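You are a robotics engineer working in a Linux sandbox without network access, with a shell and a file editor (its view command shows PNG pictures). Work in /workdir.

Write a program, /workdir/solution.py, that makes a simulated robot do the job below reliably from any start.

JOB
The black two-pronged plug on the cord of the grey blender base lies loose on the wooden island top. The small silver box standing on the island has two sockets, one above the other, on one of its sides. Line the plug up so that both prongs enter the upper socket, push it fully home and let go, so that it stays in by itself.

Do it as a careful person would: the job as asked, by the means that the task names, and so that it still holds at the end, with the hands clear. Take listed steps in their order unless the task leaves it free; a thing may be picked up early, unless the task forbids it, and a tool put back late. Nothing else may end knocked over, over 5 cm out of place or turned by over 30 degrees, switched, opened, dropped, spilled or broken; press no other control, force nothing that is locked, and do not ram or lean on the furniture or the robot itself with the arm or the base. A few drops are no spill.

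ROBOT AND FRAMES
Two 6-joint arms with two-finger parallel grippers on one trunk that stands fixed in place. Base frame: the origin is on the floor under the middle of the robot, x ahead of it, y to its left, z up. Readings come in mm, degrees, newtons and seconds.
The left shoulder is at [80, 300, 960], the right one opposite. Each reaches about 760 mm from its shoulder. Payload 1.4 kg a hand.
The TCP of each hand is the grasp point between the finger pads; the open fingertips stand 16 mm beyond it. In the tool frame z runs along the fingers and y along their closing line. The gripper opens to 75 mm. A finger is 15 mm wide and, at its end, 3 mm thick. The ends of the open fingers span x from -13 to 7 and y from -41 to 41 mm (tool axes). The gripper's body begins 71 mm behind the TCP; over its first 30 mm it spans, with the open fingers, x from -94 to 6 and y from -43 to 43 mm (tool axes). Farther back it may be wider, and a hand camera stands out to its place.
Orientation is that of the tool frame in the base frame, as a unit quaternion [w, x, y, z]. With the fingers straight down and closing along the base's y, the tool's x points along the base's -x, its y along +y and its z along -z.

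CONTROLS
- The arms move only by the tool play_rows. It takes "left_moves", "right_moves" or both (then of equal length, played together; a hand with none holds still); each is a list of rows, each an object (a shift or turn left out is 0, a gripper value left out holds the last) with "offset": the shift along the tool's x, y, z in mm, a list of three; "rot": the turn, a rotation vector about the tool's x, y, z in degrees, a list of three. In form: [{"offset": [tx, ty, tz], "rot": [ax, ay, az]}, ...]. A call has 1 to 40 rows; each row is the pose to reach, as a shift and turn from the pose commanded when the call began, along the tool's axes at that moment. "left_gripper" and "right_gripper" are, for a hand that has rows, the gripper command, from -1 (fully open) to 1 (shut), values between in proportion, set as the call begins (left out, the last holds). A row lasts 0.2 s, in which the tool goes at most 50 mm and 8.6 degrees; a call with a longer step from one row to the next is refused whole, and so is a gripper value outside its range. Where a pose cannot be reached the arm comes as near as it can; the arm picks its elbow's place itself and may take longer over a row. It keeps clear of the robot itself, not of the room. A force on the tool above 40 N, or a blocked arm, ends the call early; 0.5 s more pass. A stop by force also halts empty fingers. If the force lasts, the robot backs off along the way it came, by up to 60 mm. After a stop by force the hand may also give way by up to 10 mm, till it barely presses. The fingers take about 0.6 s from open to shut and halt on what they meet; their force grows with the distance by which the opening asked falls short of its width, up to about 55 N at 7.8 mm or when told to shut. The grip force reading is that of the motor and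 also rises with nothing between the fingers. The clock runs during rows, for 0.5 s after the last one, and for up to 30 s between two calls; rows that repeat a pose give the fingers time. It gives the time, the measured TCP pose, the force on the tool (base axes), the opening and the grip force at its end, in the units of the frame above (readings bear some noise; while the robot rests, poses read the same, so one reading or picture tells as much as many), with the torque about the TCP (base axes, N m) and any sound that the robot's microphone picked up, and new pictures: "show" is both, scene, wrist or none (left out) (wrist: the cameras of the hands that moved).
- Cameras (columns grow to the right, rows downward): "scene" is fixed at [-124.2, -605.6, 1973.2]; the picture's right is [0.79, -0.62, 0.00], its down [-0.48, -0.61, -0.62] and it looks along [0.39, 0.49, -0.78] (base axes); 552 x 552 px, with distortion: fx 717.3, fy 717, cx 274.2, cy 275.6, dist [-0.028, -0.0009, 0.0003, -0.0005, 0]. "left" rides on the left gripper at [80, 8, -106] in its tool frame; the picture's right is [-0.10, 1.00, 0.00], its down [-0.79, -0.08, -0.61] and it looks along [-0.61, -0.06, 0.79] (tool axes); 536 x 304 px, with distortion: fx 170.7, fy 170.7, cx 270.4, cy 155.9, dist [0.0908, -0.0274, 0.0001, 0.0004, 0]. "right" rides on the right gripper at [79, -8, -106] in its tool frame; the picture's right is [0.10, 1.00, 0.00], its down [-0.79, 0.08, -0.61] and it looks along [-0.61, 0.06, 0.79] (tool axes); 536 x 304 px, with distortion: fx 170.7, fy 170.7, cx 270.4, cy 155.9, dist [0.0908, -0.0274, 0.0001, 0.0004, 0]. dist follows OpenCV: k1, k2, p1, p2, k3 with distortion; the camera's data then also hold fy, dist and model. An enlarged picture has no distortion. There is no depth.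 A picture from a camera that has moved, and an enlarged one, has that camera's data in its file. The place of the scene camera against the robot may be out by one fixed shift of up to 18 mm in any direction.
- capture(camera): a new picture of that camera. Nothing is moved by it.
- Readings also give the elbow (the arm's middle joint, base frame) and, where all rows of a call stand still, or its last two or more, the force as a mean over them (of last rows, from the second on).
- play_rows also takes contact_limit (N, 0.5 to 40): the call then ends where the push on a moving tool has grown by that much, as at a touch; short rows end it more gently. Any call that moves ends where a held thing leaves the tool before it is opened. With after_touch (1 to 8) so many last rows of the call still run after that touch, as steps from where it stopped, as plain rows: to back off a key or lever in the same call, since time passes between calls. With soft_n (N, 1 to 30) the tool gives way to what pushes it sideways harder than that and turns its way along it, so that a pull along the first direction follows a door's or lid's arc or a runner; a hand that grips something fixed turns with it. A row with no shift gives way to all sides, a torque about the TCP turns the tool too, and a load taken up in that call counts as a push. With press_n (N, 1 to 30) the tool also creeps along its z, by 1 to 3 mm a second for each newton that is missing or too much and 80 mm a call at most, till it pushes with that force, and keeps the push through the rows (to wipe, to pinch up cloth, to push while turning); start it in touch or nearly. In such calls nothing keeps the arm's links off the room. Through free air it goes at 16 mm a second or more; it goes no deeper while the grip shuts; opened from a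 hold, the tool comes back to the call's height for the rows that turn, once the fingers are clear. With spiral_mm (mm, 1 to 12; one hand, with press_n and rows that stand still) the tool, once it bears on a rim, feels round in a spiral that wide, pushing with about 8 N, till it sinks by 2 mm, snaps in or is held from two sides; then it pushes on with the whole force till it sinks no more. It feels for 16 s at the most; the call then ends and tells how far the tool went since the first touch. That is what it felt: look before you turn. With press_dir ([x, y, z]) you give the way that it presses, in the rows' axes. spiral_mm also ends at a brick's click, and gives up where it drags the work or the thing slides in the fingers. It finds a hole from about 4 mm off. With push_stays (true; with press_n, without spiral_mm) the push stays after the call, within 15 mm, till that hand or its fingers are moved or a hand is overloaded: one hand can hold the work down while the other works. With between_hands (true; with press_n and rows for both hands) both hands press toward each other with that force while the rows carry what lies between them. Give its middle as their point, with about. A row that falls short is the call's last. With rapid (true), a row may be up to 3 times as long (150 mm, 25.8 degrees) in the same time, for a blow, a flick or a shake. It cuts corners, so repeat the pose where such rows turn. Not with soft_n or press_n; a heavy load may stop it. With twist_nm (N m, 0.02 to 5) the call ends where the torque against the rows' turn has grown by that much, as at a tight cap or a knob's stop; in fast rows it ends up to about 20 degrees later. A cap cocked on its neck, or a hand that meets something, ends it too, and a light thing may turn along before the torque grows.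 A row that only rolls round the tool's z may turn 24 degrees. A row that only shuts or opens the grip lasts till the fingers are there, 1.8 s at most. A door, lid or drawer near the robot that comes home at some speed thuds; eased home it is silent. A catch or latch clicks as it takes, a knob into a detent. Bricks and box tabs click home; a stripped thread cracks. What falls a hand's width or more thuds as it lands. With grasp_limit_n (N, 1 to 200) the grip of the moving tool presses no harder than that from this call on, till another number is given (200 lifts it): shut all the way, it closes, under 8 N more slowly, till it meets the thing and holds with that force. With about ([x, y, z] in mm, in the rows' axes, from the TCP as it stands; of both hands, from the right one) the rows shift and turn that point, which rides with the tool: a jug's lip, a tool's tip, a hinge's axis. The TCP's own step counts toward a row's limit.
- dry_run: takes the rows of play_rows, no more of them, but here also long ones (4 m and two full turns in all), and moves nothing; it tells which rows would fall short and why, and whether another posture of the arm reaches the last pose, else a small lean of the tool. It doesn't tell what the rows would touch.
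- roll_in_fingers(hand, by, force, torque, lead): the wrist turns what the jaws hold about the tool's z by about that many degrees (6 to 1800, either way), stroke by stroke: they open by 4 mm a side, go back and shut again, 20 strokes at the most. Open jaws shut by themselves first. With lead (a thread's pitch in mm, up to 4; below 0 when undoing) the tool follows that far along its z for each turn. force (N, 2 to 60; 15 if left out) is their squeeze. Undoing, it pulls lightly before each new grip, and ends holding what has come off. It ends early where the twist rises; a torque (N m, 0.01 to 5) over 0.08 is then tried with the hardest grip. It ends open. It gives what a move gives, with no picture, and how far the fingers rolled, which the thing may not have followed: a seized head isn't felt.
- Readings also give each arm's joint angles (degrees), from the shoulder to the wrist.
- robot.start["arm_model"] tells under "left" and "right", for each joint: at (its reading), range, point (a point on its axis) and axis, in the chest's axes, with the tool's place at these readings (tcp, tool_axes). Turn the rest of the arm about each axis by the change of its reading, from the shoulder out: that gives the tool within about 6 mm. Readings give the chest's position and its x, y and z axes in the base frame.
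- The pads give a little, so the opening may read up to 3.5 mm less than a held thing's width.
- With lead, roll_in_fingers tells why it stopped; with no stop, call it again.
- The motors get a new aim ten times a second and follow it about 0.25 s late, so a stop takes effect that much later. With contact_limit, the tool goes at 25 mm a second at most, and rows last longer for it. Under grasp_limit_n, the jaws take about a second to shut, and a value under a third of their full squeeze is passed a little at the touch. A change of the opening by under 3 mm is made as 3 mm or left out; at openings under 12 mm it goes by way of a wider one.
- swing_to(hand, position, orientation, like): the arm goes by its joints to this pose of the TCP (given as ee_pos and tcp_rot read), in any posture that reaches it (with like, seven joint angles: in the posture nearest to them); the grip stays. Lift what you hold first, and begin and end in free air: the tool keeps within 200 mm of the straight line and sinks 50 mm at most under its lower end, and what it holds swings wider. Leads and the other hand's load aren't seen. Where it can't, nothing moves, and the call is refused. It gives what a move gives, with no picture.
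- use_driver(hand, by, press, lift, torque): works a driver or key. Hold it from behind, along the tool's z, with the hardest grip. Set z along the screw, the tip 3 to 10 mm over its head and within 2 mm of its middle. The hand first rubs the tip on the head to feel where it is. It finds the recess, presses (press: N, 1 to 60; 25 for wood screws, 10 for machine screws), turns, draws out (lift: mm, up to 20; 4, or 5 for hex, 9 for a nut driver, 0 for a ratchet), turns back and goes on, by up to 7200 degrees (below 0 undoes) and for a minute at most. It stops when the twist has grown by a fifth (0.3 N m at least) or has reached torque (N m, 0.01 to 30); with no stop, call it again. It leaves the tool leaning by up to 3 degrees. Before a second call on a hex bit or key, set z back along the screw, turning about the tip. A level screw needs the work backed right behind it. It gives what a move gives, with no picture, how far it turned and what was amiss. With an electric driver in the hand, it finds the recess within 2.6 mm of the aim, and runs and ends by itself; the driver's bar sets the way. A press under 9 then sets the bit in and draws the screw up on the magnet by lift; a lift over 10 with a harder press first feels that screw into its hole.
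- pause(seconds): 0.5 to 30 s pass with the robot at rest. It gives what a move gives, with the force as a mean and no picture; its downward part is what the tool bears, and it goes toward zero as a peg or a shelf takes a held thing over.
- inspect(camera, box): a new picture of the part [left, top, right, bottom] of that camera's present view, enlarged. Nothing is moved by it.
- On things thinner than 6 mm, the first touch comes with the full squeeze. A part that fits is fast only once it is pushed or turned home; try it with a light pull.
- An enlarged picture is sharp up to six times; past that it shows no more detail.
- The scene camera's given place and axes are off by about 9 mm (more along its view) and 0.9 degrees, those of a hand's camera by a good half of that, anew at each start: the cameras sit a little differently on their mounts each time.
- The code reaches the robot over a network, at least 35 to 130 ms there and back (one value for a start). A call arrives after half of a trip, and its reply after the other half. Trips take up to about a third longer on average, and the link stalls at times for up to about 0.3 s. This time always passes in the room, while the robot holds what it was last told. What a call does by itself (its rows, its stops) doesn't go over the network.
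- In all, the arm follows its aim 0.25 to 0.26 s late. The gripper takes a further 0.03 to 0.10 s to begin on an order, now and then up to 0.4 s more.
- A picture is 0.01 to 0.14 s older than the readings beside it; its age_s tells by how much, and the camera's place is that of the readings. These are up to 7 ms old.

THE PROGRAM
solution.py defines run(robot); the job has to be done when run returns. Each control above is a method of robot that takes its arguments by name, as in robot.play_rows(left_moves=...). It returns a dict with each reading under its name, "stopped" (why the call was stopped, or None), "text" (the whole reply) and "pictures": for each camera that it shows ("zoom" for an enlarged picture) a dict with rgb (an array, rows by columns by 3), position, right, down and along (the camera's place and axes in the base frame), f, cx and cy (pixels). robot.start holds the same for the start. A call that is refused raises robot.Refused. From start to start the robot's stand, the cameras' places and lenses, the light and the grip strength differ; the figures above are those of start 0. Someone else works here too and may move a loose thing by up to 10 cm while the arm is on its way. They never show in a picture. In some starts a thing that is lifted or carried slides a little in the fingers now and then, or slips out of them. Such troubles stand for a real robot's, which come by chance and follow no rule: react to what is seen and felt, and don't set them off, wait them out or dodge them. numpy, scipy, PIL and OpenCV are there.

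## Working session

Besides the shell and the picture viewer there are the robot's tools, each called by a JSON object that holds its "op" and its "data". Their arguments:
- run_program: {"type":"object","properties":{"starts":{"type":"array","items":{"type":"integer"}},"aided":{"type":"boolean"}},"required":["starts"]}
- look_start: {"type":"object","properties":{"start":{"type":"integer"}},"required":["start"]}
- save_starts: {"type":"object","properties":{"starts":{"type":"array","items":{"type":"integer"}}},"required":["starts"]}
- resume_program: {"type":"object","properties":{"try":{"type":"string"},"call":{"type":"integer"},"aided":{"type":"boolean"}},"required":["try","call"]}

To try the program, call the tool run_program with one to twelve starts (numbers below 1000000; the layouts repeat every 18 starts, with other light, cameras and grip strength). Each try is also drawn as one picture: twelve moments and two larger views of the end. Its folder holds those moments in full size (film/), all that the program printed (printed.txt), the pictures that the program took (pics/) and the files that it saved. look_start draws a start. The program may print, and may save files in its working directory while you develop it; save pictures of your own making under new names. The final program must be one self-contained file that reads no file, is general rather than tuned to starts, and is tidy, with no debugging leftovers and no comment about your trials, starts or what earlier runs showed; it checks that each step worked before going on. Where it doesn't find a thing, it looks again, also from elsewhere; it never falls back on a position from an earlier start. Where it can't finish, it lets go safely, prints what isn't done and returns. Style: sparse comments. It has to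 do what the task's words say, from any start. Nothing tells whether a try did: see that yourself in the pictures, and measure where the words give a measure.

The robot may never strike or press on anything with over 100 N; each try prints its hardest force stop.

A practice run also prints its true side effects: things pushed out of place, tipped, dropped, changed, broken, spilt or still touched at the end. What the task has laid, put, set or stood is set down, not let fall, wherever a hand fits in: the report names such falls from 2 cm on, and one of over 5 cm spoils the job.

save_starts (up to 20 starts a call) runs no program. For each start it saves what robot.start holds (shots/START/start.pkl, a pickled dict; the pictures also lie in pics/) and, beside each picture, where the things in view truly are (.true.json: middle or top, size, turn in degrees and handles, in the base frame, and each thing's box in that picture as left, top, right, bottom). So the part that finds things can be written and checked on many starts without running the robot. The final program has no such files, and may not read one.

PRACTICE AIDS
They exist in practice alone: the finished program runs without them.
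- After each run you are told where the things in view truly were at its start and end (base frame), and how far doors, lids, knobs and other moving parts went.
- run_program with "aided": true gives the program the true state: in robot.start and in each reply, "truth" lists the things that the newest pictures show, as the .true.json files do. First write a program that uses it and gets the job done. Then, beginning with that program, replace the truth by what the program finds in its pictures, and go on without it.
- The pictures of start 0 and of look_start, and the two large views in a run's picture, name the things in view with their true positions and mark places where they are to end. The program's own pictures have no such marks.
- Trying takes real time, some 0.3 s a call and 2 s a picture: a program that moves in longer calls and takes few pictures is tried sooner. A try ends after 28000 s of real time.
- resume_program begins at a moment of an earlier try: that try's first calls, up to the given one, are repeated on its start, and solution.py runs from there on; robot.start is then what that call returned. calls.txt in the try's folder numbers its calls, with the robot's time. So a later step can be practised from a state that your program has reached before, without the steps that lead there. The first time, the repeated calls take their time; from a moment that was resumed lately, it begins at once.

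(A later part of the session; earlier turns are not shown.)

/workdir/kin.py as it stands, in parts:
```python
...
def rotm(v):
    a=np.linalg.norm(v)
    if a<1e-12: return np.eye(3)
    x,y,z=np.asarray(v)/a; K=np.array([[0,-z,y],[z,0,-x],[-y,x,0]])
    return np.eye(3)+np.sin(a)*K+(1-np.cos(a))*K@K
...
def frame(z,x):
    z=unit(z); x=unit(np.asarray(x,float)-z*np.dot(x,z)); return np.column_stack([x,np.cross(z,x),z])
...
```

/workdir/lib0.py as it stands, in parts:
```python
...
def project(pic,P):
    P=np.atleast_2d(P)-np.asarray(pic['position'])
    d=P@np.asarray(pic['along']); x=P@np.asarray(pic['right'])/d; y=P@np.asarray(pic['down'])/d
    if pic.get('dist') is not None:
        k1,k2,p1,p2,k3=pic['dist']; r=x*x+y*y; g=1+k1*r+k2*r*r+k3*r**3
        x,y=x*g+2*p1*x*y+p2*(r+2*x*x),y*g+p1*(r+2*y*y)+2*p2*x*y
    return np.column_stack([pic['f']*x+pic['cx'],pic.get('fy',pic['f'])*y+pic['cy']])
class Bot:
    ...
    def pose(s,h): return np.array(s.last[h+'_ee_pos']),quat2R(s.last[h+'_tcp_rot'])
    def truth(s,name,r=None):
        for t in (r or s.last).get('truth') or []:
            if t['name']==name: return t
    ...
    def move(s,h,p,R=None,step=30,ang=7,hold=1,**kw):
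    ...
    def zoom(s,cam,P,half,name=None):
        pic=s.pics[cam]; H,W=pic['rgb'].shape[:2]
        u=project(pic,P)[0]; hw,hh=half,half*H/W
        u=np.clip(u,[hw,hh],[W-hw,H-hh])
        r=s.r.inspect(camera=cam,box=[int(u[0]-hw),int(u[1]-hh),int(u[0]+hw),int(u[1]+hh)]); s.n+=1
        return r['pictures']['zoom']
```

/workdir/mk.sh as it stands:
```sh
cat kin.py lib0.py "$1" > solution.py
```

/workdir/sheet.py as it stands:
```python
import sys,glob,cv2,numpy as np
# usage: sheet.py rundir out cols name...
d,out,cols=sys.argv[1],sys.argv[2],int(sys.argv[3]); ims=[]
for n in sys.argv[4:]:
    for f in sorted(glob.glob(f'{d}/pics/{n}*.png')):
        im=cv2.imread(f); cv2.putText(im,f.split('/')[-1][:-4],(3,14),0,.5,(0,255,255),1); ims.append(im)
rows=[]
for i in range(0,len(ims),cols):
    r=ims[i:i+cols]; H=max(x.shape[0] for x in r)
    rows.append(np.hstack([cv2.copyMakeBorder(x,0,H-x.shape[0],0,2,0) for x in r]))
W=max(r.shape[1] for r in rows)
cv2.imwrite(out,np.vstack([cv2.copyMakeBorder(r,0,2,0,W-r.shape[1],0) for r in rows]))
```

View /workdir/tmp/a.png

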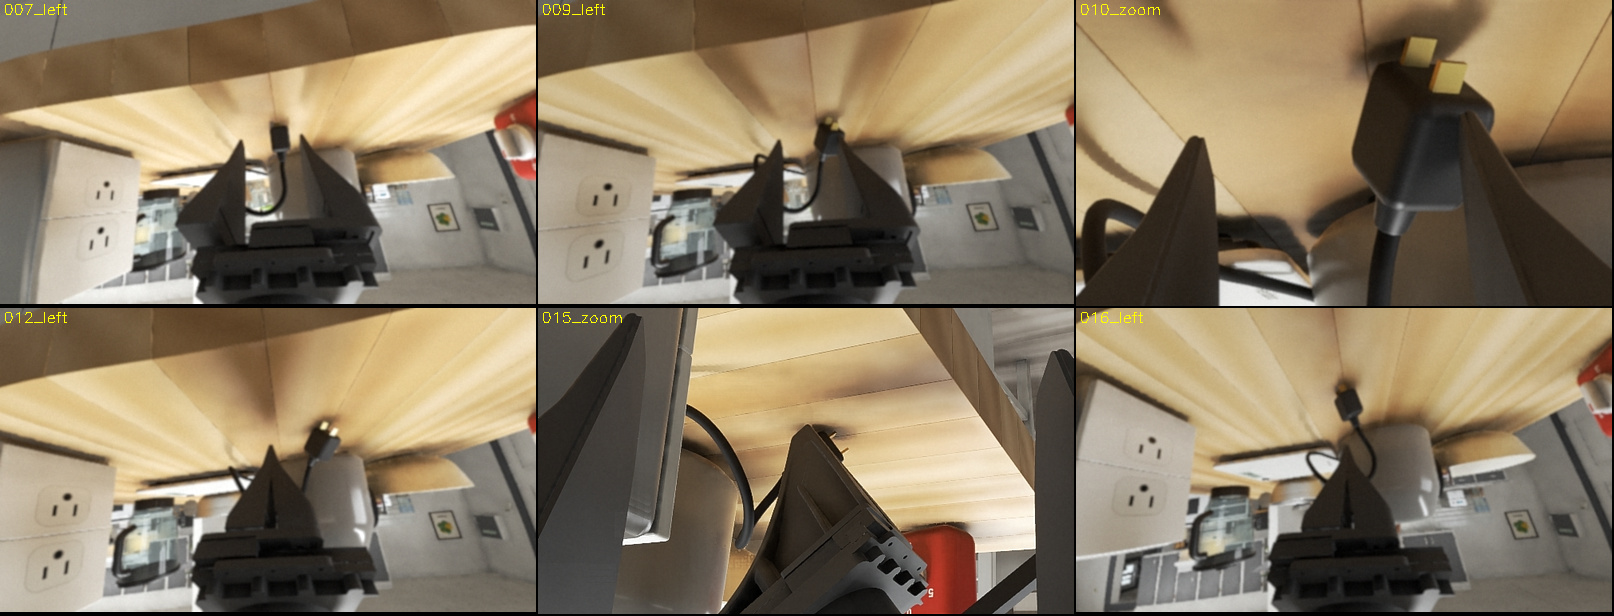

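```bash
cd /workdir; cat > e1.py <<'EOF'

def run(robot):
    b=Bot(robot)
    plug=np.array(b.truth('blender plug')['centre']); sock=np.array(b.truth('island outlet upper socket')['centre'])
    p,R=b.cmd['left']
    b.move('left',[p[0],p[1],960])
    r=np.radians(52); R=frame([np.cos(r),0,-np.sin(r)],[-np.sin(r),0,-np.cos(r)])
    b.move('left',[plug[0]-120,plug[1]+40,1000],R)
    p,Q=b.cmd['right']
    b.move('right',[p[0],p[1],960])
    r=np.radians(60); Q=rotm([0,0,np.radians(60)])@frame([np.cos(r),0,-np.sin(r)],[-np.sin(r),0,-np.cos(r)])
    b.move('right',[plug[0]-130,-130,1030],Q,show='wrist')
    y=plug[1]-22
    b.move('left',[plug[0]-70,y,945],R,show='wrist')
    b.move('left',[plug[0]-30,y,922],R,show='wrist',step=10)
    b.move('left',[plug[0]-0,y,915],R,show='wrist',step=8)
    b.zoom('left',plug+[0,-22,20],90)
    for g in(-.6,-.2,.2):
        b.move('left',b.cmd['left'][0],R,show='wrist',hold=2,left_gripper=g)
    b.move('left',b.cmd['left'][0],R,show='wrist',hold=5,left_gripper=1)
    b.zoom('left',b.cmd['left'][0],60)
    b.zoom('right',plug+[-10,0,30],60)
    b.move('left',[plug[0]-2,y,985],R,show='wrist',step=15)
    b.zoom('left',b.cmd['left'][0],60)
    b.zoom('right',b.cmd['left'][0],60)
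    R=rotm([-np.pi/2,0,0])@R
    b.move('left',[sock[0],40,985],R,show='both',step=15,ang=5)
    b.zoom('left',b.cmd['left'][0],60)
    b.zoom('right',b.cmd['left'][0],60)
    b.move('left',[sock[0],-25,985],R,show='both',step=15,ang=5)
    b.zoom('left',b.cmd['left'][0]+[0,-25,0],90)
    b.zoom('scene',b.cmd['left'][0],60)
EOF
sh mk.sh e1.py
```

```text
(no output)
```

{"op": "run_program", "data": {"starts": [0], "aided": true}}

```text
start 0: the program ran to its end; ended at 28 s after 23 calls; force stops 0; side effects: blender plug is still touched; blender cord is still touched; picture: runs/005_start0/film.png
truly, at the start (base frame, mm): blender plug middle [500.0, 100.0, 918.0], turned -179.0 degrees; island outlet upper socket middle [490.0, -76.0, 998.0], turned -180.0 degrees; wind-up timer middle [529.0, 372.0, 942.0], turned 20.0 degrees; timer dial middle [539.0, 345.0, 944.0], turned to 0.0 degrees (shut 0.0, open 300.0); thing middle [490.0, -130.0, 965.0], turned -180.0 degrees; blender cord middle [557.0, 57.0, 949.0]; blender speed dial middle [680.0, 243.0, 985.0], turned to 0.0 degrees (shut 0.0, open 120.0); blender middle [680.0, 150.0, 975.0], turned -180.0 degrees; blender drive middle [680.0, 150.0, 1046.0], turned to -0.0 degrees (shut 0.0, open 180.0); boiled potato middle [748.0, 334.0, 926.0]; mashing bowl middle [750.0, 330.0, 936.0], turned 180.0 degrees
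truly, at the end (base frame, mm): blender plug middle [488.0, -31.0, 990.0], turned 178.0 degrees; island outlet upper socket middle [490.0, -76.0, 998.0], turned -180.0 degrees; blender cord middle [549.0, 34.0, 965.0]; thing middle [490.0, -130.0, 965.0], turned -180.0 degrees; kitchen scale middle [720.0, -50.0, 909.0], turned 0.0 degrees; blender middle [677.0, 150.0, 975.0], turned 177.0 degrees; blender drive middle [677.0, 150.0, 1046.0], turned to -0.1 degrees (shut 0.0, open 180.0); kitchen scale tare button middle [775.0, -136.0, 919.0], slid to -0.0 (shut 0.0, open 2.0); blender speed dial middle [683.0, 243.0, 985.0], turned to 0.0 degrees (shut 0.0, open 120.0); timer dial middle [539.0, 345.0, 944.0], turned to 0.0 degrees (shut 0.0, open 300.0); wind-up timer middle [529.0, 372.0, 942.0], turned 20.0 degrees; steel mixing bowl middle [900.0, -100.0, 938.0], turned 180.0 degrees; mashing bowl middle [750.0, 330.0, 936.0], turned -180.0 degrees
truly, parts that move: timer dial turns from 0 (shut) to 300 (open) degrees: 0 at the start, 0 to 0 on the way, 0 at the end; blender speed dial turns from 0 (shut) to 120 (open) degrees: 0 at the start, 0 to 0 on the way, 0 at the end; blender drive turns from 0 (shut) to 180 (open) degrees: -0 at the start, -0.1 to -0 on the way, -0.1 at the end; kitchen scale tare button slides from 0 (shut) to 2 (open) mm: -0 at the start, -0 to -0 on the way, -0 at the end
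1 l at [302.9 302.2 955.3] err [-1.9  0.5 -4.7] [-0.   0.8  0.1] F [-0.5, 0.4, -2.5] J [0, 4, 0, 106, 71, 90, 0] op 75.0 0.1  ([500.0, 100.0, 918.0], -179.0, 0)
2 l at [ 379.1  140.2 1003. ] err [-0.9  0.2  3. ] [-0.5 -0.  -0. ] F [-0.6, 0.2, 1.2] J [32, -4, 0, 108, 42, 109, 27] op 75.0 0.1  ([500.0, 100.0, 918.0], -179.0, 0)
3 r at [ 304.7 -299.8  956.4] err [-2.   0.4 -3.6] [-0.   0.9  0.1] F [0.5, -1.0, -1.9] J [0, 4, 0, 105, 71, 90, 0] op 75.0 0.0  ([500.0, 100.0, 918.0], -179.0, 0)
4 r at [ 368.8 -132.8 1029.5] err [-1.2 -2.8 -0.5] [-0.3  0.2 -0.5] F [-0.8, -0.6, 0.5] J [24, 3, 0, 92, 60, 73, -32] op 75.0 0.1  ([500.0, 100.0, 918.0], -179.0, 0)
5 l at [426.2  81.3 945.2] err [-3.8  3.3  0.2] [-0.1  0.6 -0. ] F [-3.8, 3.5, -1.2] J [36, 14, 0, 101, 33, 111, 30] op 75.0 0.1  ([500.0, 100.0, 918.0], -179.0, 0)
6 l at [466.1  79.5 923.4] err [-3.9  1.5  1.4] [0.1 0.1 0.4] F [-3.8, 2.0, -0.6] J [33, 22, 0, 96, 30, 110, 28] op 75.0 0.1  ([500.0, 100.0, 918.0], -179.0, 0)
7 l at [497.3  79.5 917.1] err [-2.7  1.5  2.1] [-0.  -0.1  0.4] F [-4.5, 2.9, -0.3] J [31, 28, 0, 89, 29, 109, 26] op 75.0 0.1  ([500.0, 100.0, 918.0], -179.0, 0)
9 l at [497.4  79.7 917.2] err [-2.6  1.7  2.2] [ 0.2 -0.2  0.2] F [-3.1, 2.4, -0.1] J [31, 28, 0, 89, 29, 109, 25] op 60.0 0.1  ([500.0, 93.0, 919.0], 178.0, 6)
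10 l at [497.8  79.4 917.3] err [-2.2  1.4  2.3] [ 0.2 -0.2  0.2] F [-4.4, 2.9, 0.9] J [31, 28, 0, 89, 29, 109, 25] op 45.2 1.8  ([499.0, 80.0, 920.0], 174.0, 15)
11 l at [499.1  77.9 918.6] err [-0.9 -0.1  3.6] [-0.1 -0.5 -0. ] F [-1.0, -0.3, 0.4] J [31, 28, 0, 88, 29, 108, 25] op 30.4 3.9 stopped in row 3 (left hand): the held thing left the tool; the commanded pose is now the measured one ([498.0, 72.0, 920.0], 170.0, 12)
    > stopped in row 3 (left hand): the held thing left the tool; the commanded pose is now the measured one
12 l at [499.2  77.7 918.5] err [-0.8 -0.3  3.5] [-0.4 -0.4 -0.1] F [-1.1, 0.3, 0.6] J [31, 28, 0, 88, 29, 108, 25] op 19.6 53.6  ([498.0, 72.0, 919.0], 179.0, 2)
15 l at [500.2  79.7 971. ] err [  2.2   1.7 -14. ] [0.2 0.7 0.1] F [3.6, 0.3, -4.7] J [31, 28, 0, 77, 43, 108, 25] op 19.4 53.6  ([500.0, 76.0, 970.0], 179.0, 4)
18 l at [491.6  42.3 985.9] err [1.6 2.3 0.9] [0.4 0.3 0.8] F [0.7, -0.1, 2.0] J [16, 30, 0, 127, -66, 54, 90] op 19.4 52.3  ([490.0, 30.0, 991.0], 178.0, 89)
21 l at [490.8 -20.  985.3] err [0.8 5.  0.3] [0.2 0.1 0.8] F [-2.7, 2.5, 0.3] J [24, 33, 0, 122, -64, 63, 90] op 19.4 51.8  ([488.0, -31.0, 990.0], 178.0, 89)
```

```bash
cd /workdir; ls runs/005_start0/pics | grep png | tr '\n' ' '; python3 sheet.py runs/005_start0 tmp/a.png 3 007_left 008 011_left 013 016 017 019 020 022 021_left 023 021_scene
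```

```text
000_left.png 000_right.png 000_scene.png 004_right.png 006_left.png 007_left.png 008_left.png 009_zoom.png 011_left.png 012_left.png 013_left.png 014_left.png 016_zoom.png 017_zoom.png 018_left.png 019_zoom.png 020_zoom.png 021_left.png 021_scene.png 022_zoom.png 023_zoom.png 024_left.png 024_scene.png 025_zoom.png 026_zoom.png 
```

View /workdir/tmp/a.png

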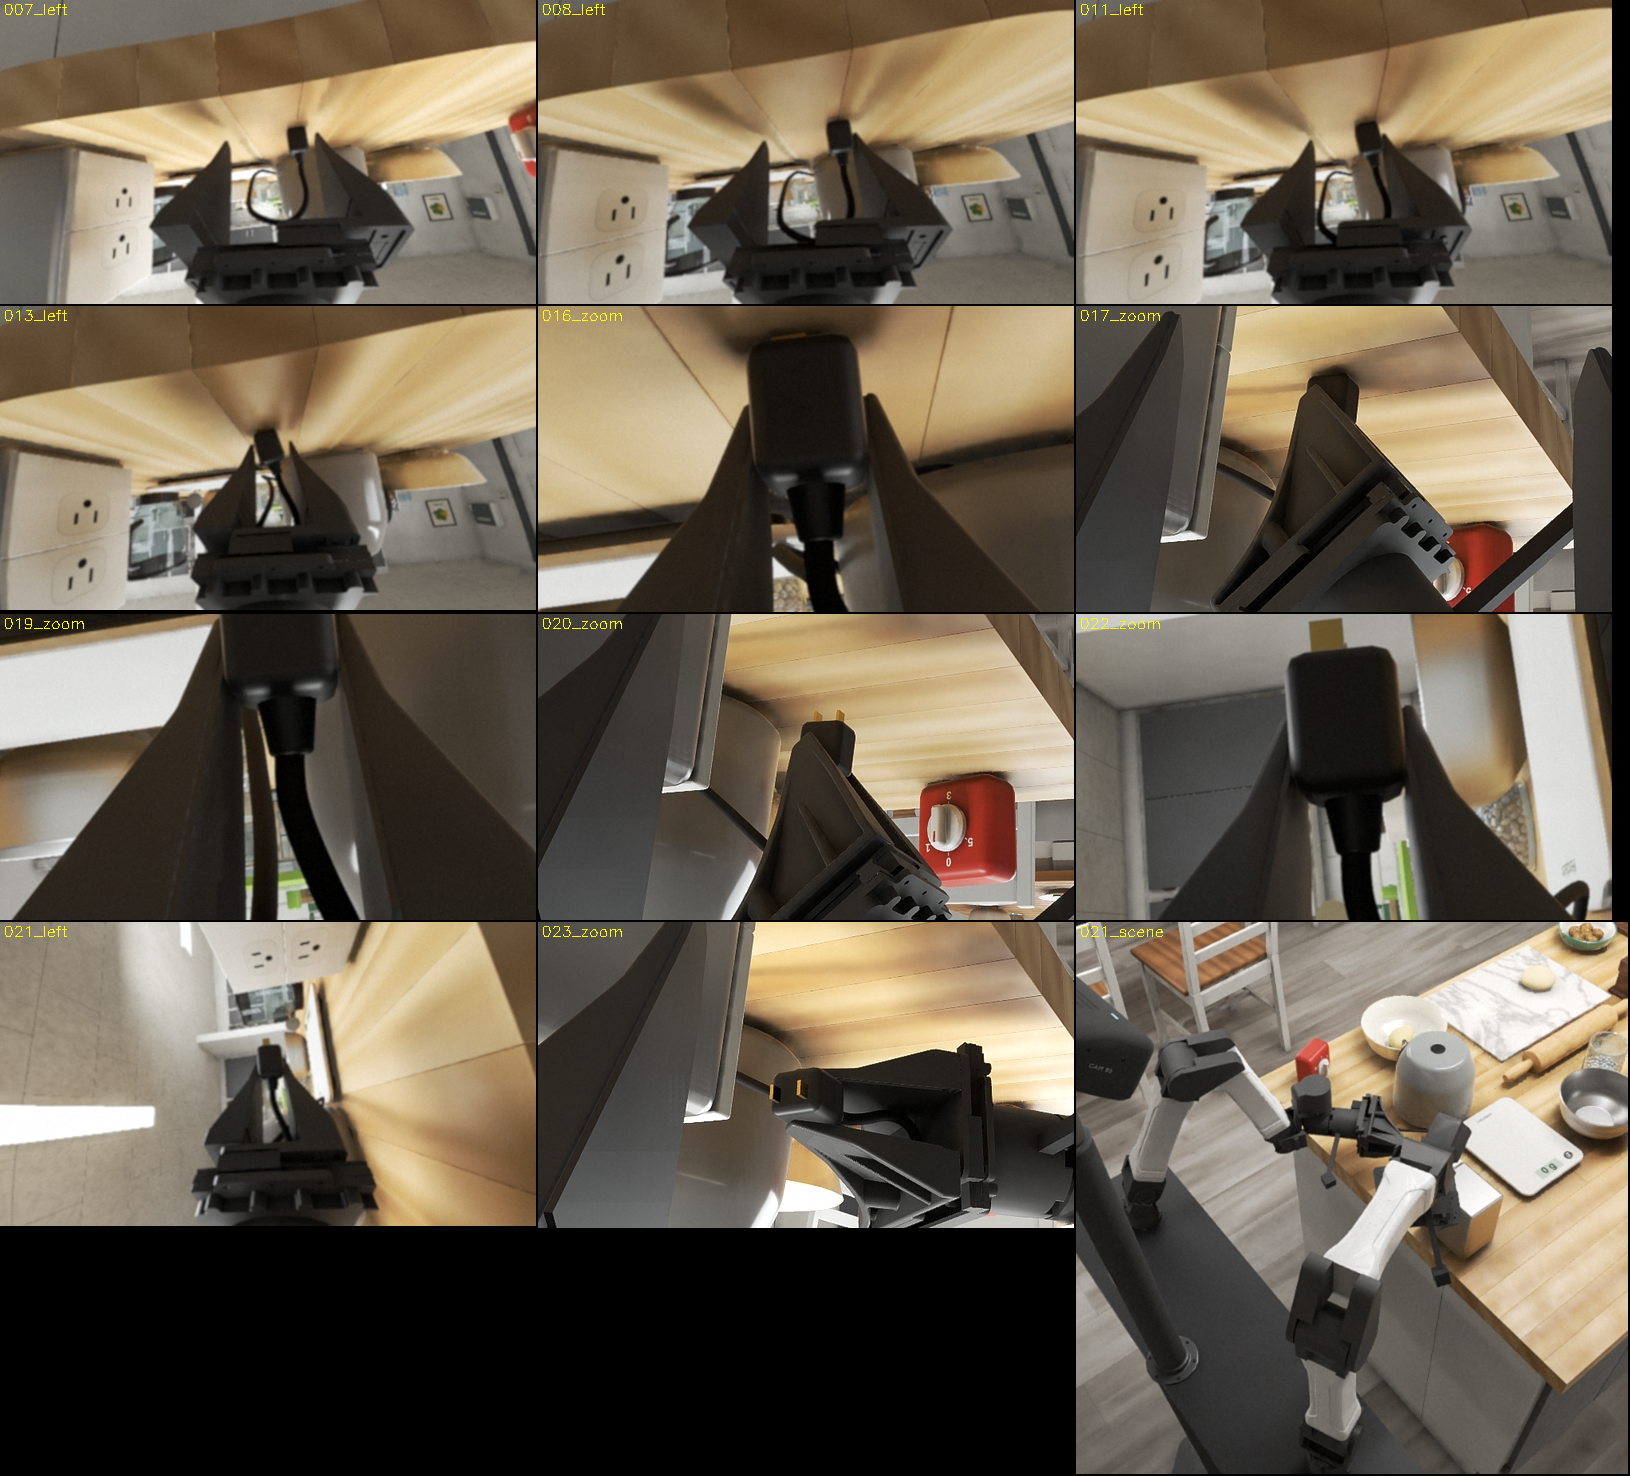

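```bash
cd /workdir; cat > t2.py <<'EOF'
import cv2,json,numpy as np
exec(open('kin.py').read()); exec(open('lib0.py').read())
def load(f):
    p=json.load(open(f+'.json')); p['rgb']=cv2.imread(f+'.png')[:,:,::-1].copy(); return p
p=load('runs/002_start9/pics/002_zoom')
c=np.array([[528,-72.5,1028],[452,-72.5,1028],[452,-72.5,908],[528,-72.5,908]],float)
print(project(p,c))
im=p['rgb'][:,:,::-1]
src=np.float32([[179.5,109.5],[386,208],[391,484],[202.5,385.5]])
S=7; dst=np.float32([[10,10],[86,10],[86,130],[10,130]])*S
H=cv2.getPerspectiveTransform(src,dst)
w=cv2.warpPerspective(im,H,(96*S,140*S),flags=cv2.INTER_CUBIC)
g=cv2.cvtColor(w,cv2.COLOR_BGR2GRAY)
n,l,st,ce=cv2.connectedComponentsWithStats((g<140).astype(np.uint8))
for s,c in zip(st,ce): print((c/S-[48,70]).round(2),(s[2:4]/S).round(2),round(s[4]/S/S,1))
cv2.imwrite('tmp/a.png',w)
EOF
python3 t2.py
```

```text
[[166.30360997 166.19643407]
 [370.15548937 263.91551321]
 [379.26469295 526.18641267]
 [192.41777886 429.82720212]]
[-5.07 -3.02] [ 96. 140.] 11475.6
[31.11 18.13] [ 80.14 137.86] 1846.7
[ -7.81 -23.45] [2.29 9.  ] 18.2
[  5.15 -22.95] [2.29 7.57] 15.8
[ -1.25 -12.92] [5.57 6.  ] 25.3
[-7.61 18.18] [2.14 9.  ] 18.3
[ 5.36 18.61] [2.29 7.57] 15.0
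[-1.06 28.61] [5.57 5.86] 25.0
[-31.57  59.4 ] [0.43 0.43] 0.1
```

View /workdir/tmp/a.png

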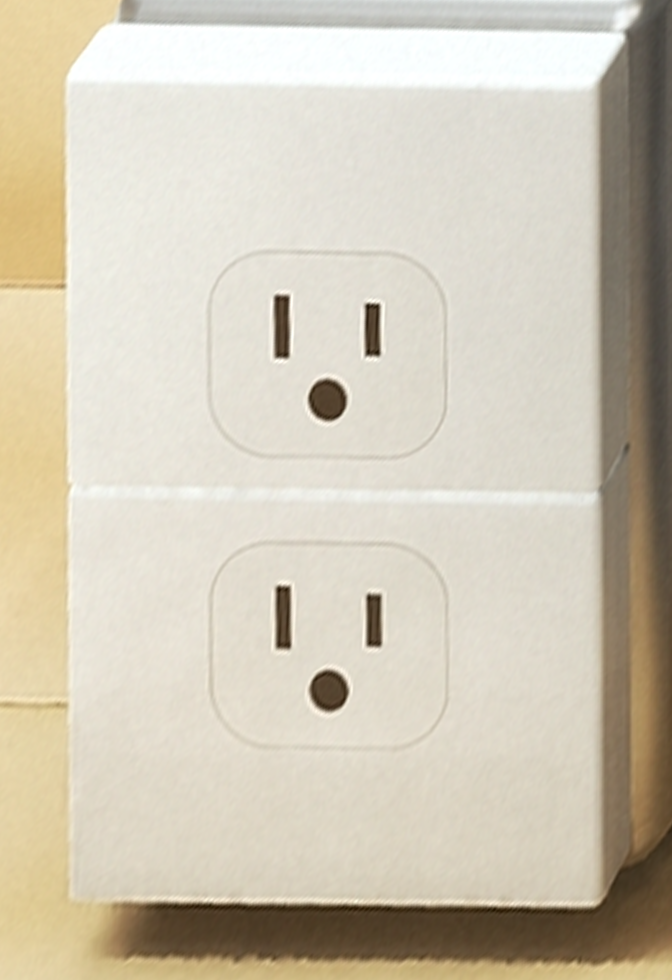

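```bash
cd /workdir; tail -5 runs/005_start0/calls.txt; cat > e1.py <<'EOF'

def run(robot):
    b=Bot(robot)
    R=b.cmd['left'][1]
    b.move('left',b.cmd['left'][0]+[0,25,0],R,show='wrist')
    P=np.array(b.truth('blender plug')['centre'])
    b.zoom('left',P+[0,-5,0],45)
    def look(c,target,roll):
        for az,el,sx in roll:
            pass
    for (pos,az,bb) in (([430,-70,1075],50,70),([470,-90,1100],60,60),([400,-110,1040],75,45)):
        r=np.radians(bb); Q=rotm([0,0,np.radians(az)])@frame([np.cos(r),0,-np.sin(r)],[-np.sin(r),0,-np.cos(r)])
        b.move('right',[pos[0]-30,pos[1]-40,pos[2]],Q,show='wrist')
        b.zoom('right',P+[0,-5,0],45)
    b.move('right',[330,-200,1050],Q)
    goal=np.array([490,-35,990.])
    for k in range(4):
        t=b.truth('blender plug') or t
        e=goal-np.array(t['centre'])
        b.move('left',b.cmd['left'][0]+e*.8,R,show='wrist',step=10)
    b.zoom('left',goal+[0,-25,0],70)
    for k in range(12):
        r=b.move('left',b.cmd['left'][0]+[0,-3,0],R,show='wrist',step=10)
        if k%3==2: b.zoom('left',goal+[0,-25,0],70)
        if r['stopped']: break
EOF
sh mk.sh e1.py
```

```text
19 25.8 s inspect
20 25.9 s inspect
21 27.7 s play_rows
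22 27.8 s inspect
23 27.9 s inspect
```

{"op": "resume_program", "data": {"try": "005_start0", "call": 24, "aided": true}}

```text
refused: call: 1 to 23 in that try
```

{"op": "resume_program", "data": {"try": "005_start0", "call": 21, "aided": true}}

```text
start 0: the program ran to its end; ended at 51 s after 30 calls; force stops 0; side effects: blender plug is still touched; blender cord is still touched; picture: runs/006_start0/film.png
truly, at the start (base frame, mm): blender plug middle [500.0, 100.0, 918.0], turned -179.0 degrees; island outlet upper socket middle [490.0, -76.0, 998.0], turned -180.0 degrees; wind-up timer middle [529.0, 372.0, 942.0], turned 20.0 degrees; timer dial middle [539.0, 345.0, 944.0], turned to 0.0 degrees (shut 0.0, open 300.0); thing middle [490.0, -130.0, 965.0], turned -180.0 degrees; blender cord middle [557.0, 57.0, 949.0]; blender speed dial middle [680.0, 243.0, 985.0], turned to 0.0 degrees (shut 0.0, open 120.0); blender middle [680.0, 150.0, 975.0], turned -180.0 degrees; blender drive middle [680.0, 150.0, 1046.0], turned to -0.0 degrees (shut 0.0, open 180.0); boiled potato middle [748.0, 334.0, 926.0]; mashing bowl middle [750.0, 330.0, 936.0], turned 180.0 degrees
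truly, at the end (base frame, mm): blender plug middle [497.0, -55.0, 993.0], turned -180.0 degrees; island outlet upper socket middle [490.0, -76.0, 998.0], turned -180.0 degrees; thing middle [490.0, -130.0, 965.0], turned -180.0 degrees; blender cord middle [554.0, 20.0, 966.0]; kitchen scale middle [720.0, -50.0, 909.0], turned 0.0 degrees; blender middle [677.0, 150.0, 975.0], turned 177.0 degrees; blender drive middle [677.0, 150.0, 1046.0], turned to -0.1 degrees (shut 0.0, open 180.0); kitchen scale tare button middle [775.0, -136.0, 919.0], slid to -0.0 (shut 0.0, open 2.0); blender speed dial middle [683.0, 243.0, 985.0], turned to 0.0 degrees (shut 0.0, open 120.0); timer dial middle [539.0, 345.0, 944.0], turned to 0.0 degrees (shut 0.0, open 300.0); steel mixing bowl middle [900.0, -100.0, 938.0], turned 180.0 degrees; wind-up timer middle [529.0, 372.0, 942.0], turned 20.0 degrees
truly, parts that move: timer dial turns from 0 (shut) to 300 (open) degrees: 0 at the start, 0 to 0 on the way, 0 at the end; blender speed dial turns from 0 (shut) to 120 (open) degrees: 0 at the start, 0 to 0 on the way, 0 at the end; blender drive turns from 0 (shut) to 180 (open) degrees: -0 at the start, -0.1 to -0 on the way, -0.1 at the end; kitchen scale tare button slides from 0 (shut) to 2 (open) mm: -0 at the start, -0 to -0 on the way, -0 at the end
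 ([489.0, -25.0, 988.0], 177.0, 89)
11 l at [493.4 -19.9 987.5] err [-1.7 -1.8 -6.4] [ 0.3  0.4 -0.8] F [-0.8, 1.3, -2.0] J [24, 33, 0, 121, -63, 62, 90] op 19.4 51.7  ([491.0, -32.0, 992.0], 178.0, 89)
12 l at [493.7 -21.3 987.9] err [-0.6 -0.8 -4.4] [ 0.2  0.3 -0.4] F [-1.4, 1.4, -1.6] J [24, 33, 0, 121, -63, 63, 90] op 19.4 51.7  ([491.0, -33.0, 992.0], 178.0, 89)
13 l at [493.4 -22.4 987.9] err [-0.1 -0.3 -2.8] [ 0.3  0.4 -0.2] F [-1.0, 1.0, 0.2] J [24, 33, 0, 121, -63, 63, 90] op 19.4 51.4  ([491.0, -34.0, 992.0], 178.0, 89)
15 l at [493.6 -24.3 988.9] err [ 0.1  0.8 -1.8] [0.3 0.3 0. ] F [-3.1, 3.1, 0.4] J [25, 33, 0, 121, -63, 64, 90] op 19.4 51.7  ([492.0, -36.0, 993.0], 178.0, 89)
16 l at [493.6 -26.9 989.9] err [ 0.1  1.2 -0.8] [0.2 0.2 0.2] F [-2.1, 3.0, 0.1] J [25, 33, 0, 120, -62, 64, 90] op 19.4 52.4  ([492.0, -38.0, 994.0], 179.0, 89)
17 l at [494.3 -30.2 989.6] err [ 0.8  0.9 -1.1] [0.3 0.3 0.2] F [-1.9, 2.7, 0.0] J [26, 33, 0, 120, -62, 64, 90] op 19.4 52.3  ([492.0, -41.0, 994.0], 179.0, 89)
19 l at [494.6 -32.9 989.4] err [ 1.1  1.2 -1.3] [0.3 0.3 0.4] F [-2.7, 3.5, -0.3] J [26, 33, 0, 120, -62, 65, 90] op 19.4 52.0  ([493.0, -44.0, 994.0], 179.0, 89)
20 l at [494.2 -35.4 988.5] err [ 0.7  1.7 -2.2] [0.3 0.4 0.3] F [-2.3, 3.9, -0.8] J [26, 33, 0, 119, -62, 65, 90] op 19.4 52.5  ([492.0, -47.0, 993.0], 179.0, 89)
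21 l at [494.7 -37.8 988.5] err [ 1.2  2.3 -2.2] [0.2 0.4 0.4] F [-2.5, 2.8, -0.3] J [26, 33, 0, 119, -62, 66, 90] op 19.4 51.9  ([493.0, -49.0, 993.0], 179.0, 89)
23 l at [495.4 -40.5 988.3] err [ 1.9  2.6 -2.4] [0.4 0.5 0.5] F [-5.1, 4.3, 1.9] J [27, 34, 0, 118, -61, 66, 90] op 19.4 52.2  ([494.0, -51.0, 993.0], 179.0, 89)
24 l at [495.8 -43.7 988.3] err [ 2.3  2.4 -2.4] [0.4 0.5 0.5] F [-1.8, 3.2, -0.6] J [27, 34, 0, 118, -61, 67, 90] op 19.4 51.8  ([494.0, -55.0, 992.0], 179.0, 89)
25 l at [496.3 -44.2 988.4] err [ 2.8  4.9 -2.3] [0.4 0.5 0.9] F [-3.1, 4.7, 0.4] J [27, 34, 0, 118, -61, 67, 90] op 19.4 52.2  ([495.0, -55.0, 992.0], 179.0, 89)
27 l at [497.7 -44.7 988.3] err [ 4.2  7.4 -2.4] [0.3 0.4 1.2] F [-3.2, 7.1, 1.3] J [27, 34, 0, 118, -61, 67, 90] op 19.4 52.2  ([496.0, -55.0, 993.0], 180.0, 89)
28 l at [498.3 -44.9 988.5] err [ 4.8 10.2 -2.2] [0.2 0.3 1.5] F [-4.5, 8.3, -0.1] J [28, 34, 0, 118, -61, 68, 90] op 19.4 52.3  ([497.0, -55.0, 993.0], -180.0, 89)
29 l at [498.5 -45.1 988.5] err [ 5.  13.  -2.2] [0.2 0.3 1.5] F [-6.6, 11.2, 1.5] J [28, 34, 0, 118, -61, 68, 90] op 19.4 51.8  ([497.0, -55.0, 993.0], -180.0, 89)
```

```bash
cd /workdir; ls runs/006_start0/pics | grep zoom.png | tr '\n' ' '; python3 sheet.py runs/006_start0 tmp/a.png 3 '*zoom'
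```

```text
028_zoom.png 030_zoom.png 032_zoom.png 035_zoom.png 042_zoom.png 046_zoom.png 051_zoom.png 055_zoom.png 060_zoom.png 
```

View /workdir/tmp/a.png

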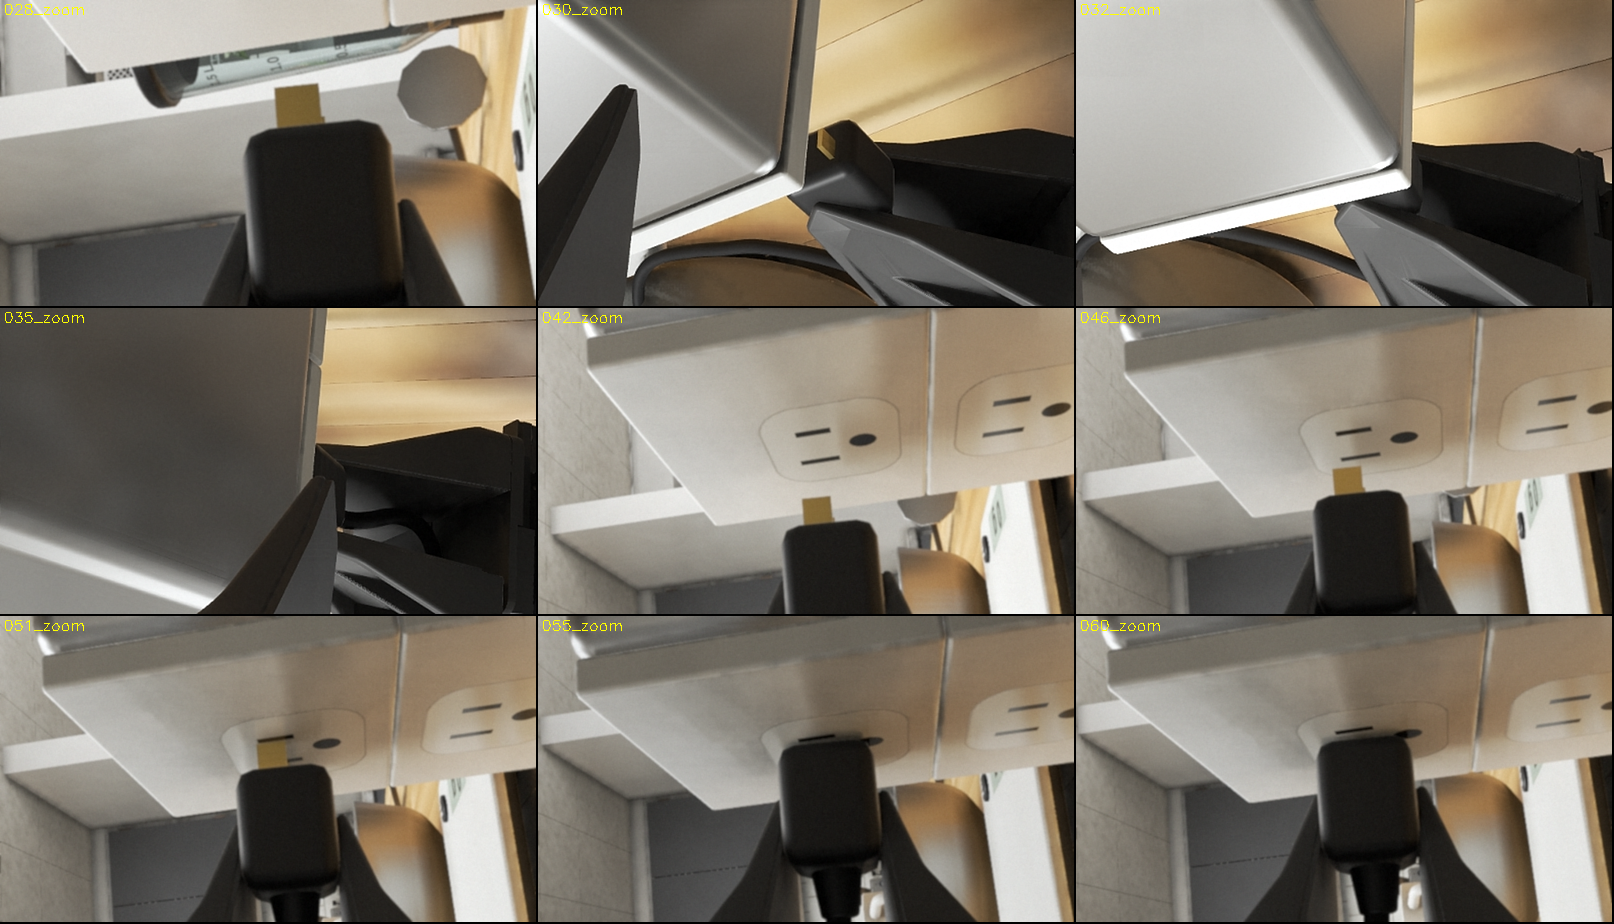

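```bash
cd /workdir; cat > e1.py <<'EOF'

def run(robot):
    b=Bot(robot)
    R=b.cmd['left'][1]
    b.move('left',b.cmd['left'][0]+[0,5,0],R,show='wrist')
    for y in (-32,-35,-37,-39,-41,-43,-45,-47,-49,-51):
        t=b.truth('blender plug') or t
        e=np.array([490,y,989.5])-np.array(t['centre'])
        b.move('left',b.cmd['left'][0]+e*[.8,1,.8],R,show='wrist',step=10)
        if y in(-43,-47,-51): b.zoom('left',[490,-60,990],45)
    for k in range(9):
        r=b.move('left',b.cmd['left'][0]+[-1.5,-4,0],R,show='wrist',step=10)
        if k%3==2: b.zoom('left',[490,-60,990],45)
        if r['stopped']: break
    p=b.pose('left')[0]
    b.move('left',p,R,show='wrist',step=10)
    for k in range(6):
        r=b.move('left',b.cmd['left'][0]+[1.5,4,0],R,show='wrist',step=10)
EOF
sh mk.sh e1.py
```

```text
(no output)
```

{"op": "resume_program", "data": {"try": "005_start0", "call": 21, "aided": true}}

```text
start 0: the program ran to its end; ended at 55 s after 33 calls; force stops 0; side effects: blender plug is still touched; blender cord is still touched; picture: runs/007_start0/film.png
truly, at the start (base frame, mm): blender plug middle [500.0, 100.0, 918.0], turned -179.0 degrees; island outlet upper socket middle [490.0, -76.0, 998.0], turned -180.0 degrees; wind-up timer middle [529.0, 372.0, 942.0], turned 20.0 degrees; timer dial middle [539.0, 345.0, 944.0], turned to 0.0 degrees (shut 0.0, open 300.0); thing middle [490.0, -130.0, 965.0], turned -180.0 degrees; blender cord middle [557.0, 57.0, 949.0]; blender speed dial middle [680.0, 243.0, 985.0], turned to 0.0 degrees (shut 0.0, open 120.0); blender middle [680.0, 150.0, 975.0], turned -180.0 degrees; blender drive middle [680.0, 150.0, 1046.0], turned to -0.0 degrees (shut 0.0, open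 180.0); boiled potato middle [748.0, 334.0, 926.0]; mashing bowl middle [750.0, 330.0, 936.0], turned 180.0 degrees
truly, at the end (base frame, mm): blender plug middle [490.0, -55.0, 989.0], turned 180.0 degrees; island outlet upper socket middle [490.0, -76.0, 998.0], turned -180.0 degrees; thing middle [490.0, -130.0, 965.0], turned -180.0 degrees; blender cord middle [551.0, 22.0, 964.0]; kitchen scale middle [720.0, -50.0, 909.0], turned 0.0 degrees; blender middle [677.0, 150.0, 975.0], turned 177.0 degrees; blender drive middle [677.0, 150.0, 1046.0], turned to -0.1 degrees (shut 0.0, open 180.0); kitchen scale tare button middle [775.0, -136.0, 919.0], slid to -0.0 (shut 0.0, open 2.0); blender speed dial middle [683.0, 243.0, 985.0], turned to 0.0 degrees (shut 0.0, open 120.0); timer dial middle [539.0, 345.0, 944.0], turned to 0.0 degrees (shut 0.0, open 300.0); steel mixing bowl middle [900.0, -100.0, 938.0], turned 180.0 degrees; wind-up timer middle [529.0, 372.0, 942.0], turned 20.0 degrees
truly, parts that move: timer dial turns from 0 (shut) to 300 (open) degrees: 0 at the start, 0 to 0 on the way, 0 at the end; blender speed dial turns from 0 (shut) to 120 (open) degrees: 0 at the start, 0 to 0 on the way, 0 at the end; blender drive turns from 0 (shut) to 180 (open) degrees: -0 at the start, -0.1 to -0 on the way, -0.1 at the end; kitchen scale tare button slides from 0 (shut) to 2 (open) mm: -0 at the start, -0 to -0 on the way, -0 at the end
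9)
16 l at [492.5 -42.9 984.8] err [ 3.6  6.  -3.5] [0.3 0.4 0.7] F [-2.7, 6.1, 0.7] J [27, 34, 0, 119, -62, 67, 90] op 19.4 52.7  ([491.0, -53.0, 989.0], 179.0, 89)
17 l at [492.5 -43.2 984.8] err [ 5.1  9.7 -3.5] [0.4 0.5 0.9] F [-5.3, 8.9, 0.8] J [27, 34, 0, 119, -62, 67, 90] op 19.4 52.3  ([491.0, -53.0, 989.0], 179.0, 89)
19 l at [492.5 -43.8 985. ] err [ 6.6 13.1 -3.3] [0.4 0.5 0.9] F [-5.8, 12.3, 0.4] J [28, 34, 0, 119, -62, 67, 90] op 19.4 51.7  ([491.0, -54.0, 989.0], 179.0, 89)
20 l at [492.4 -44.2 985.1] err [ 8.  16.7 -3.2] [0.4 0.5 1. ] F [-5.6, 14.3, 0.0] J [28, 34, 0, 119, -62, 68, 90] op 19.4 52.0  ([491.0, -54.0, 989.0], 179.0, 89)
21 l at [492.5 -44.5 984.6] err [ 9.6 20.4 -3.7] [0.4 0.6 1.2] F [-7.1, 16.2, 1.5] J [28, 34, 0, 119, -62, 68, 90] op 19.4 51.7  ([491.0, -54.0, 989.0], 180.0, 89)
23 l at [492.3 -45.  984.5] err [10.9 23.9 -3.8] [0.3 0.6 1.4] F [-7.5, 18.7, 1.5] J [28, 34, 0, 119, -62, 68, 90] op 19.4 51.6  ([491.0, -54.0, 989.0], 180.0, 89)
24 l at [491.3 -46.5 985.2] err [11.4 26.4 -3.1] [0.2 0.6 1.4] F [-12.2, 22.6, 1.3] J [28, 34, 0, 119, -62, 68, 90] op 19.4 52.7  ([490.0, -55.0, 989.0], 180.0, 89)
    > heard: snap
25 l at [491.  -46.9 985.1] err [12.6 30.  -3.2] [0.1 0.5 1.6] F [-10.8, 24.5, 0.6] J [28, 34, 0, 119, -63, 69, 90] op 19.4 52.1  ([490.0, -55.0, 989.0], 180.0, 89)
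27 l at [491.9 -44.1 984.8] err [ 0.9  2.8 -0.3] [-0.   0.6  1.2] F [-7.1, 5.5, 1.6] J [28, 34, 0, 119, -63, 68, 90] op 19.4 52.1  ([490.0, -55.0, 989.0], 180.0, 89)
28 l at [492.3 -43.9 984.8] err [-0.2 -1.  -0.3] [-0.1  0.7  1. ] F [-4.8, 2.7, 0.1] J [28, 34, 0, 119, -63, 67, 90] op 19.4 51.8  ([490.0, -55.0, 989.0], 180.0, 89)
29 l at [494.2 -41.4 984.6] err [ 0.2 -2.5 -0.5] [-0.1  0.7  0.9] F [-4.7, 0.8, 1.2] J [27, 34, 0, 119, -63, 67, 90] op 19.4 52.0  ([490.0, -55.0, 989.0], 180.0, 89)
30 l at [494.4 -40.9 984.6] err [-1.1 -6.  -0.5] [-0.   0.6  0.8] F [-3.3, -1.0, 0.6] J [27, 34, 0, 119, -63, 67, 90] op 19.4 52.2  ([490.0, -55.0, 989.0], 180.0, 89)
31 l at [494.6 -40.8 984.6] err [-2.4 -9.9 -0.5] [0.  0.7 0.3] F [-1.2, -3.1, 0.5] J [27, 34, 0, 119, -62, 66, 90] op 19.4 52.4  ([490.0, -55.0, 989.0], 180.0, 89)
32 l at [494.8 -40.3 984.7] err [ -3.7 -13.4  -0.4] [0.1 0.7 0. ] F [-0.5, -5.8, -0.7] J [27, 34, 0, 118, -62, 65, 90] op 19.4 51.7  ([490.0, -55.0, 989.0], 180.0, 89)
33 l at [495.  -39.8 984.9] err [ -5.  -16.9  -0.2] [ 0.   0.7 -0.3] F [-0.8, -7.4, 0.3] J [26, 34, 0, 118, -62, 65, 90] op 19.4 51.6  ([490.0, -55.0, 989.0], 180.0, 89)
```

```bash
cd /workdir; d=$(ls -d runs/* | tail -1); cut -c1-200 $d/printed.txt | head -12;  python3 sheet.py $d tmp/a.png 3 '*zoom'
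```

```text
1 l at [491.2 -18.4 985.3] err [ 0.9 -3.5  0.2] [0. 0. 0.] F [-0.2, -0.1, 0.6] J [24, 33, 0, 122, -64, 63, 90] op 19.4 51.9  ([488.0, -31.0, 990.0], 178.0, 89)
2 l at [491.3 -18.5 985.2] err [-0.6 -2.6  0.5] [0. 0. 0.] F [-3.7, 1.1, -0.4] J [24, 33, 0, 122, -64, 63, 90] op 19.4 52.2  ([489.0, -31.0, 990.0], 178.0, 89)
3 l at [492.3 -21.2 985.6] err [-0.4 -1.3  1.3] [-0.  -0.2 -0.2] F [-3.5, 2.0, 0.7] J [24, 33, 0, 121, -64, 63, 90] op 19.4 52.2  ([490.0, -32.0, 990.0], 178.0, 89)
4 l at [491.9 -25.6 984.7] err [-0.8 -0.7  0.8] [-0.  -0.2 -0.3] F [-2.2, 2.6, 1.0] J [25, 34, 0, 121, -64, 63, 90] op 19.4 52.0  ([490.0, -37.0, 989.0], 178.0, 89)
5 l at [492.2 -26.8 984.7] err [-0.5  0.1  0.4] [ 0.1  0.  -0.2] F [-2.5, 2.1, 1.2] J [25, 34, 0, 121, -64, 64, 90] op 19.4 52.2  ([490.0, -38.0, 989.0], 178.0, 89)
6 l at [493.1 -29.7 985.8] err [0.4 0.2 1.1] [ 0.1  0.  -0.2] F [-1.0, 2.4, 1.1] J [25, 34, 0, 120, -64, 64, 90] op 19.4 52.3  ([491.0, -41.0, 990.0], 178.0, 89)
7 l at [492.7 -31.6 985.3] err [0.8 0.3 1. ] [ 0.2  0.1 -0. ] F [-1.3, 3.2, -0.1] J [26, 34, 0, 120, -64, 65, 90] op 19.4 51.8  ([490.0, -43.0, 990.0], 178.0, 89)
9 l at [492.2 -33.8 983.2] err [ 0.3  0.1 -0.7] [0.1 0.2 0. ] F [-2.6, 3.0, 1.6] J [26, 34, 0, 120, -64, 65, 90] op 19.4 51.8  ([490.0, -45.0, 988.0], 178.0, 89)
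10 l at [492.3 -35.3 983.7] err [ 0.4  0.6 -1.4] [0.3 0.3 0. ] F [-3.0, 2.4, 0.7] J [26, 34, 0, 120, -63, 65, 90] op 19.4 52.0  ([490.0, -47.0, 988.0], 179.0, 89)
12 l at [492.2 -37.1 983.3] err [ 0.3  0.8 -3. ] [0.3 0.4 0.2] F [-1.5, 3.6, -0.9] J [26, 34, 0, 120, -63, 65, 90] op 19.4 51.8  ([490.0, -48.0, 987.0], 179.0, 89)
13 l at [493.4 -39.8 985. ] err [ 1.5  1.1 -3.3] [0.4 0.4 0.3] F [-1.1, 2.4, -0.2] J [27, 34, 0, 119, -62, 66, 90] op 19.4 52.1  ([491.0, -51.0, 989.0], 179.0, 89)
15 l at [492.2 -42.4 984.9] err [ 1.8  2.5 -3.4] [0.4 0.5 0.5] F [-1.1, 3.4, -0.1] J [27, 34, 0, 119, -62, 66, 90] op 19.4 52.2  ([490.0, -53.0, 989.0], 179.0, 89)
```

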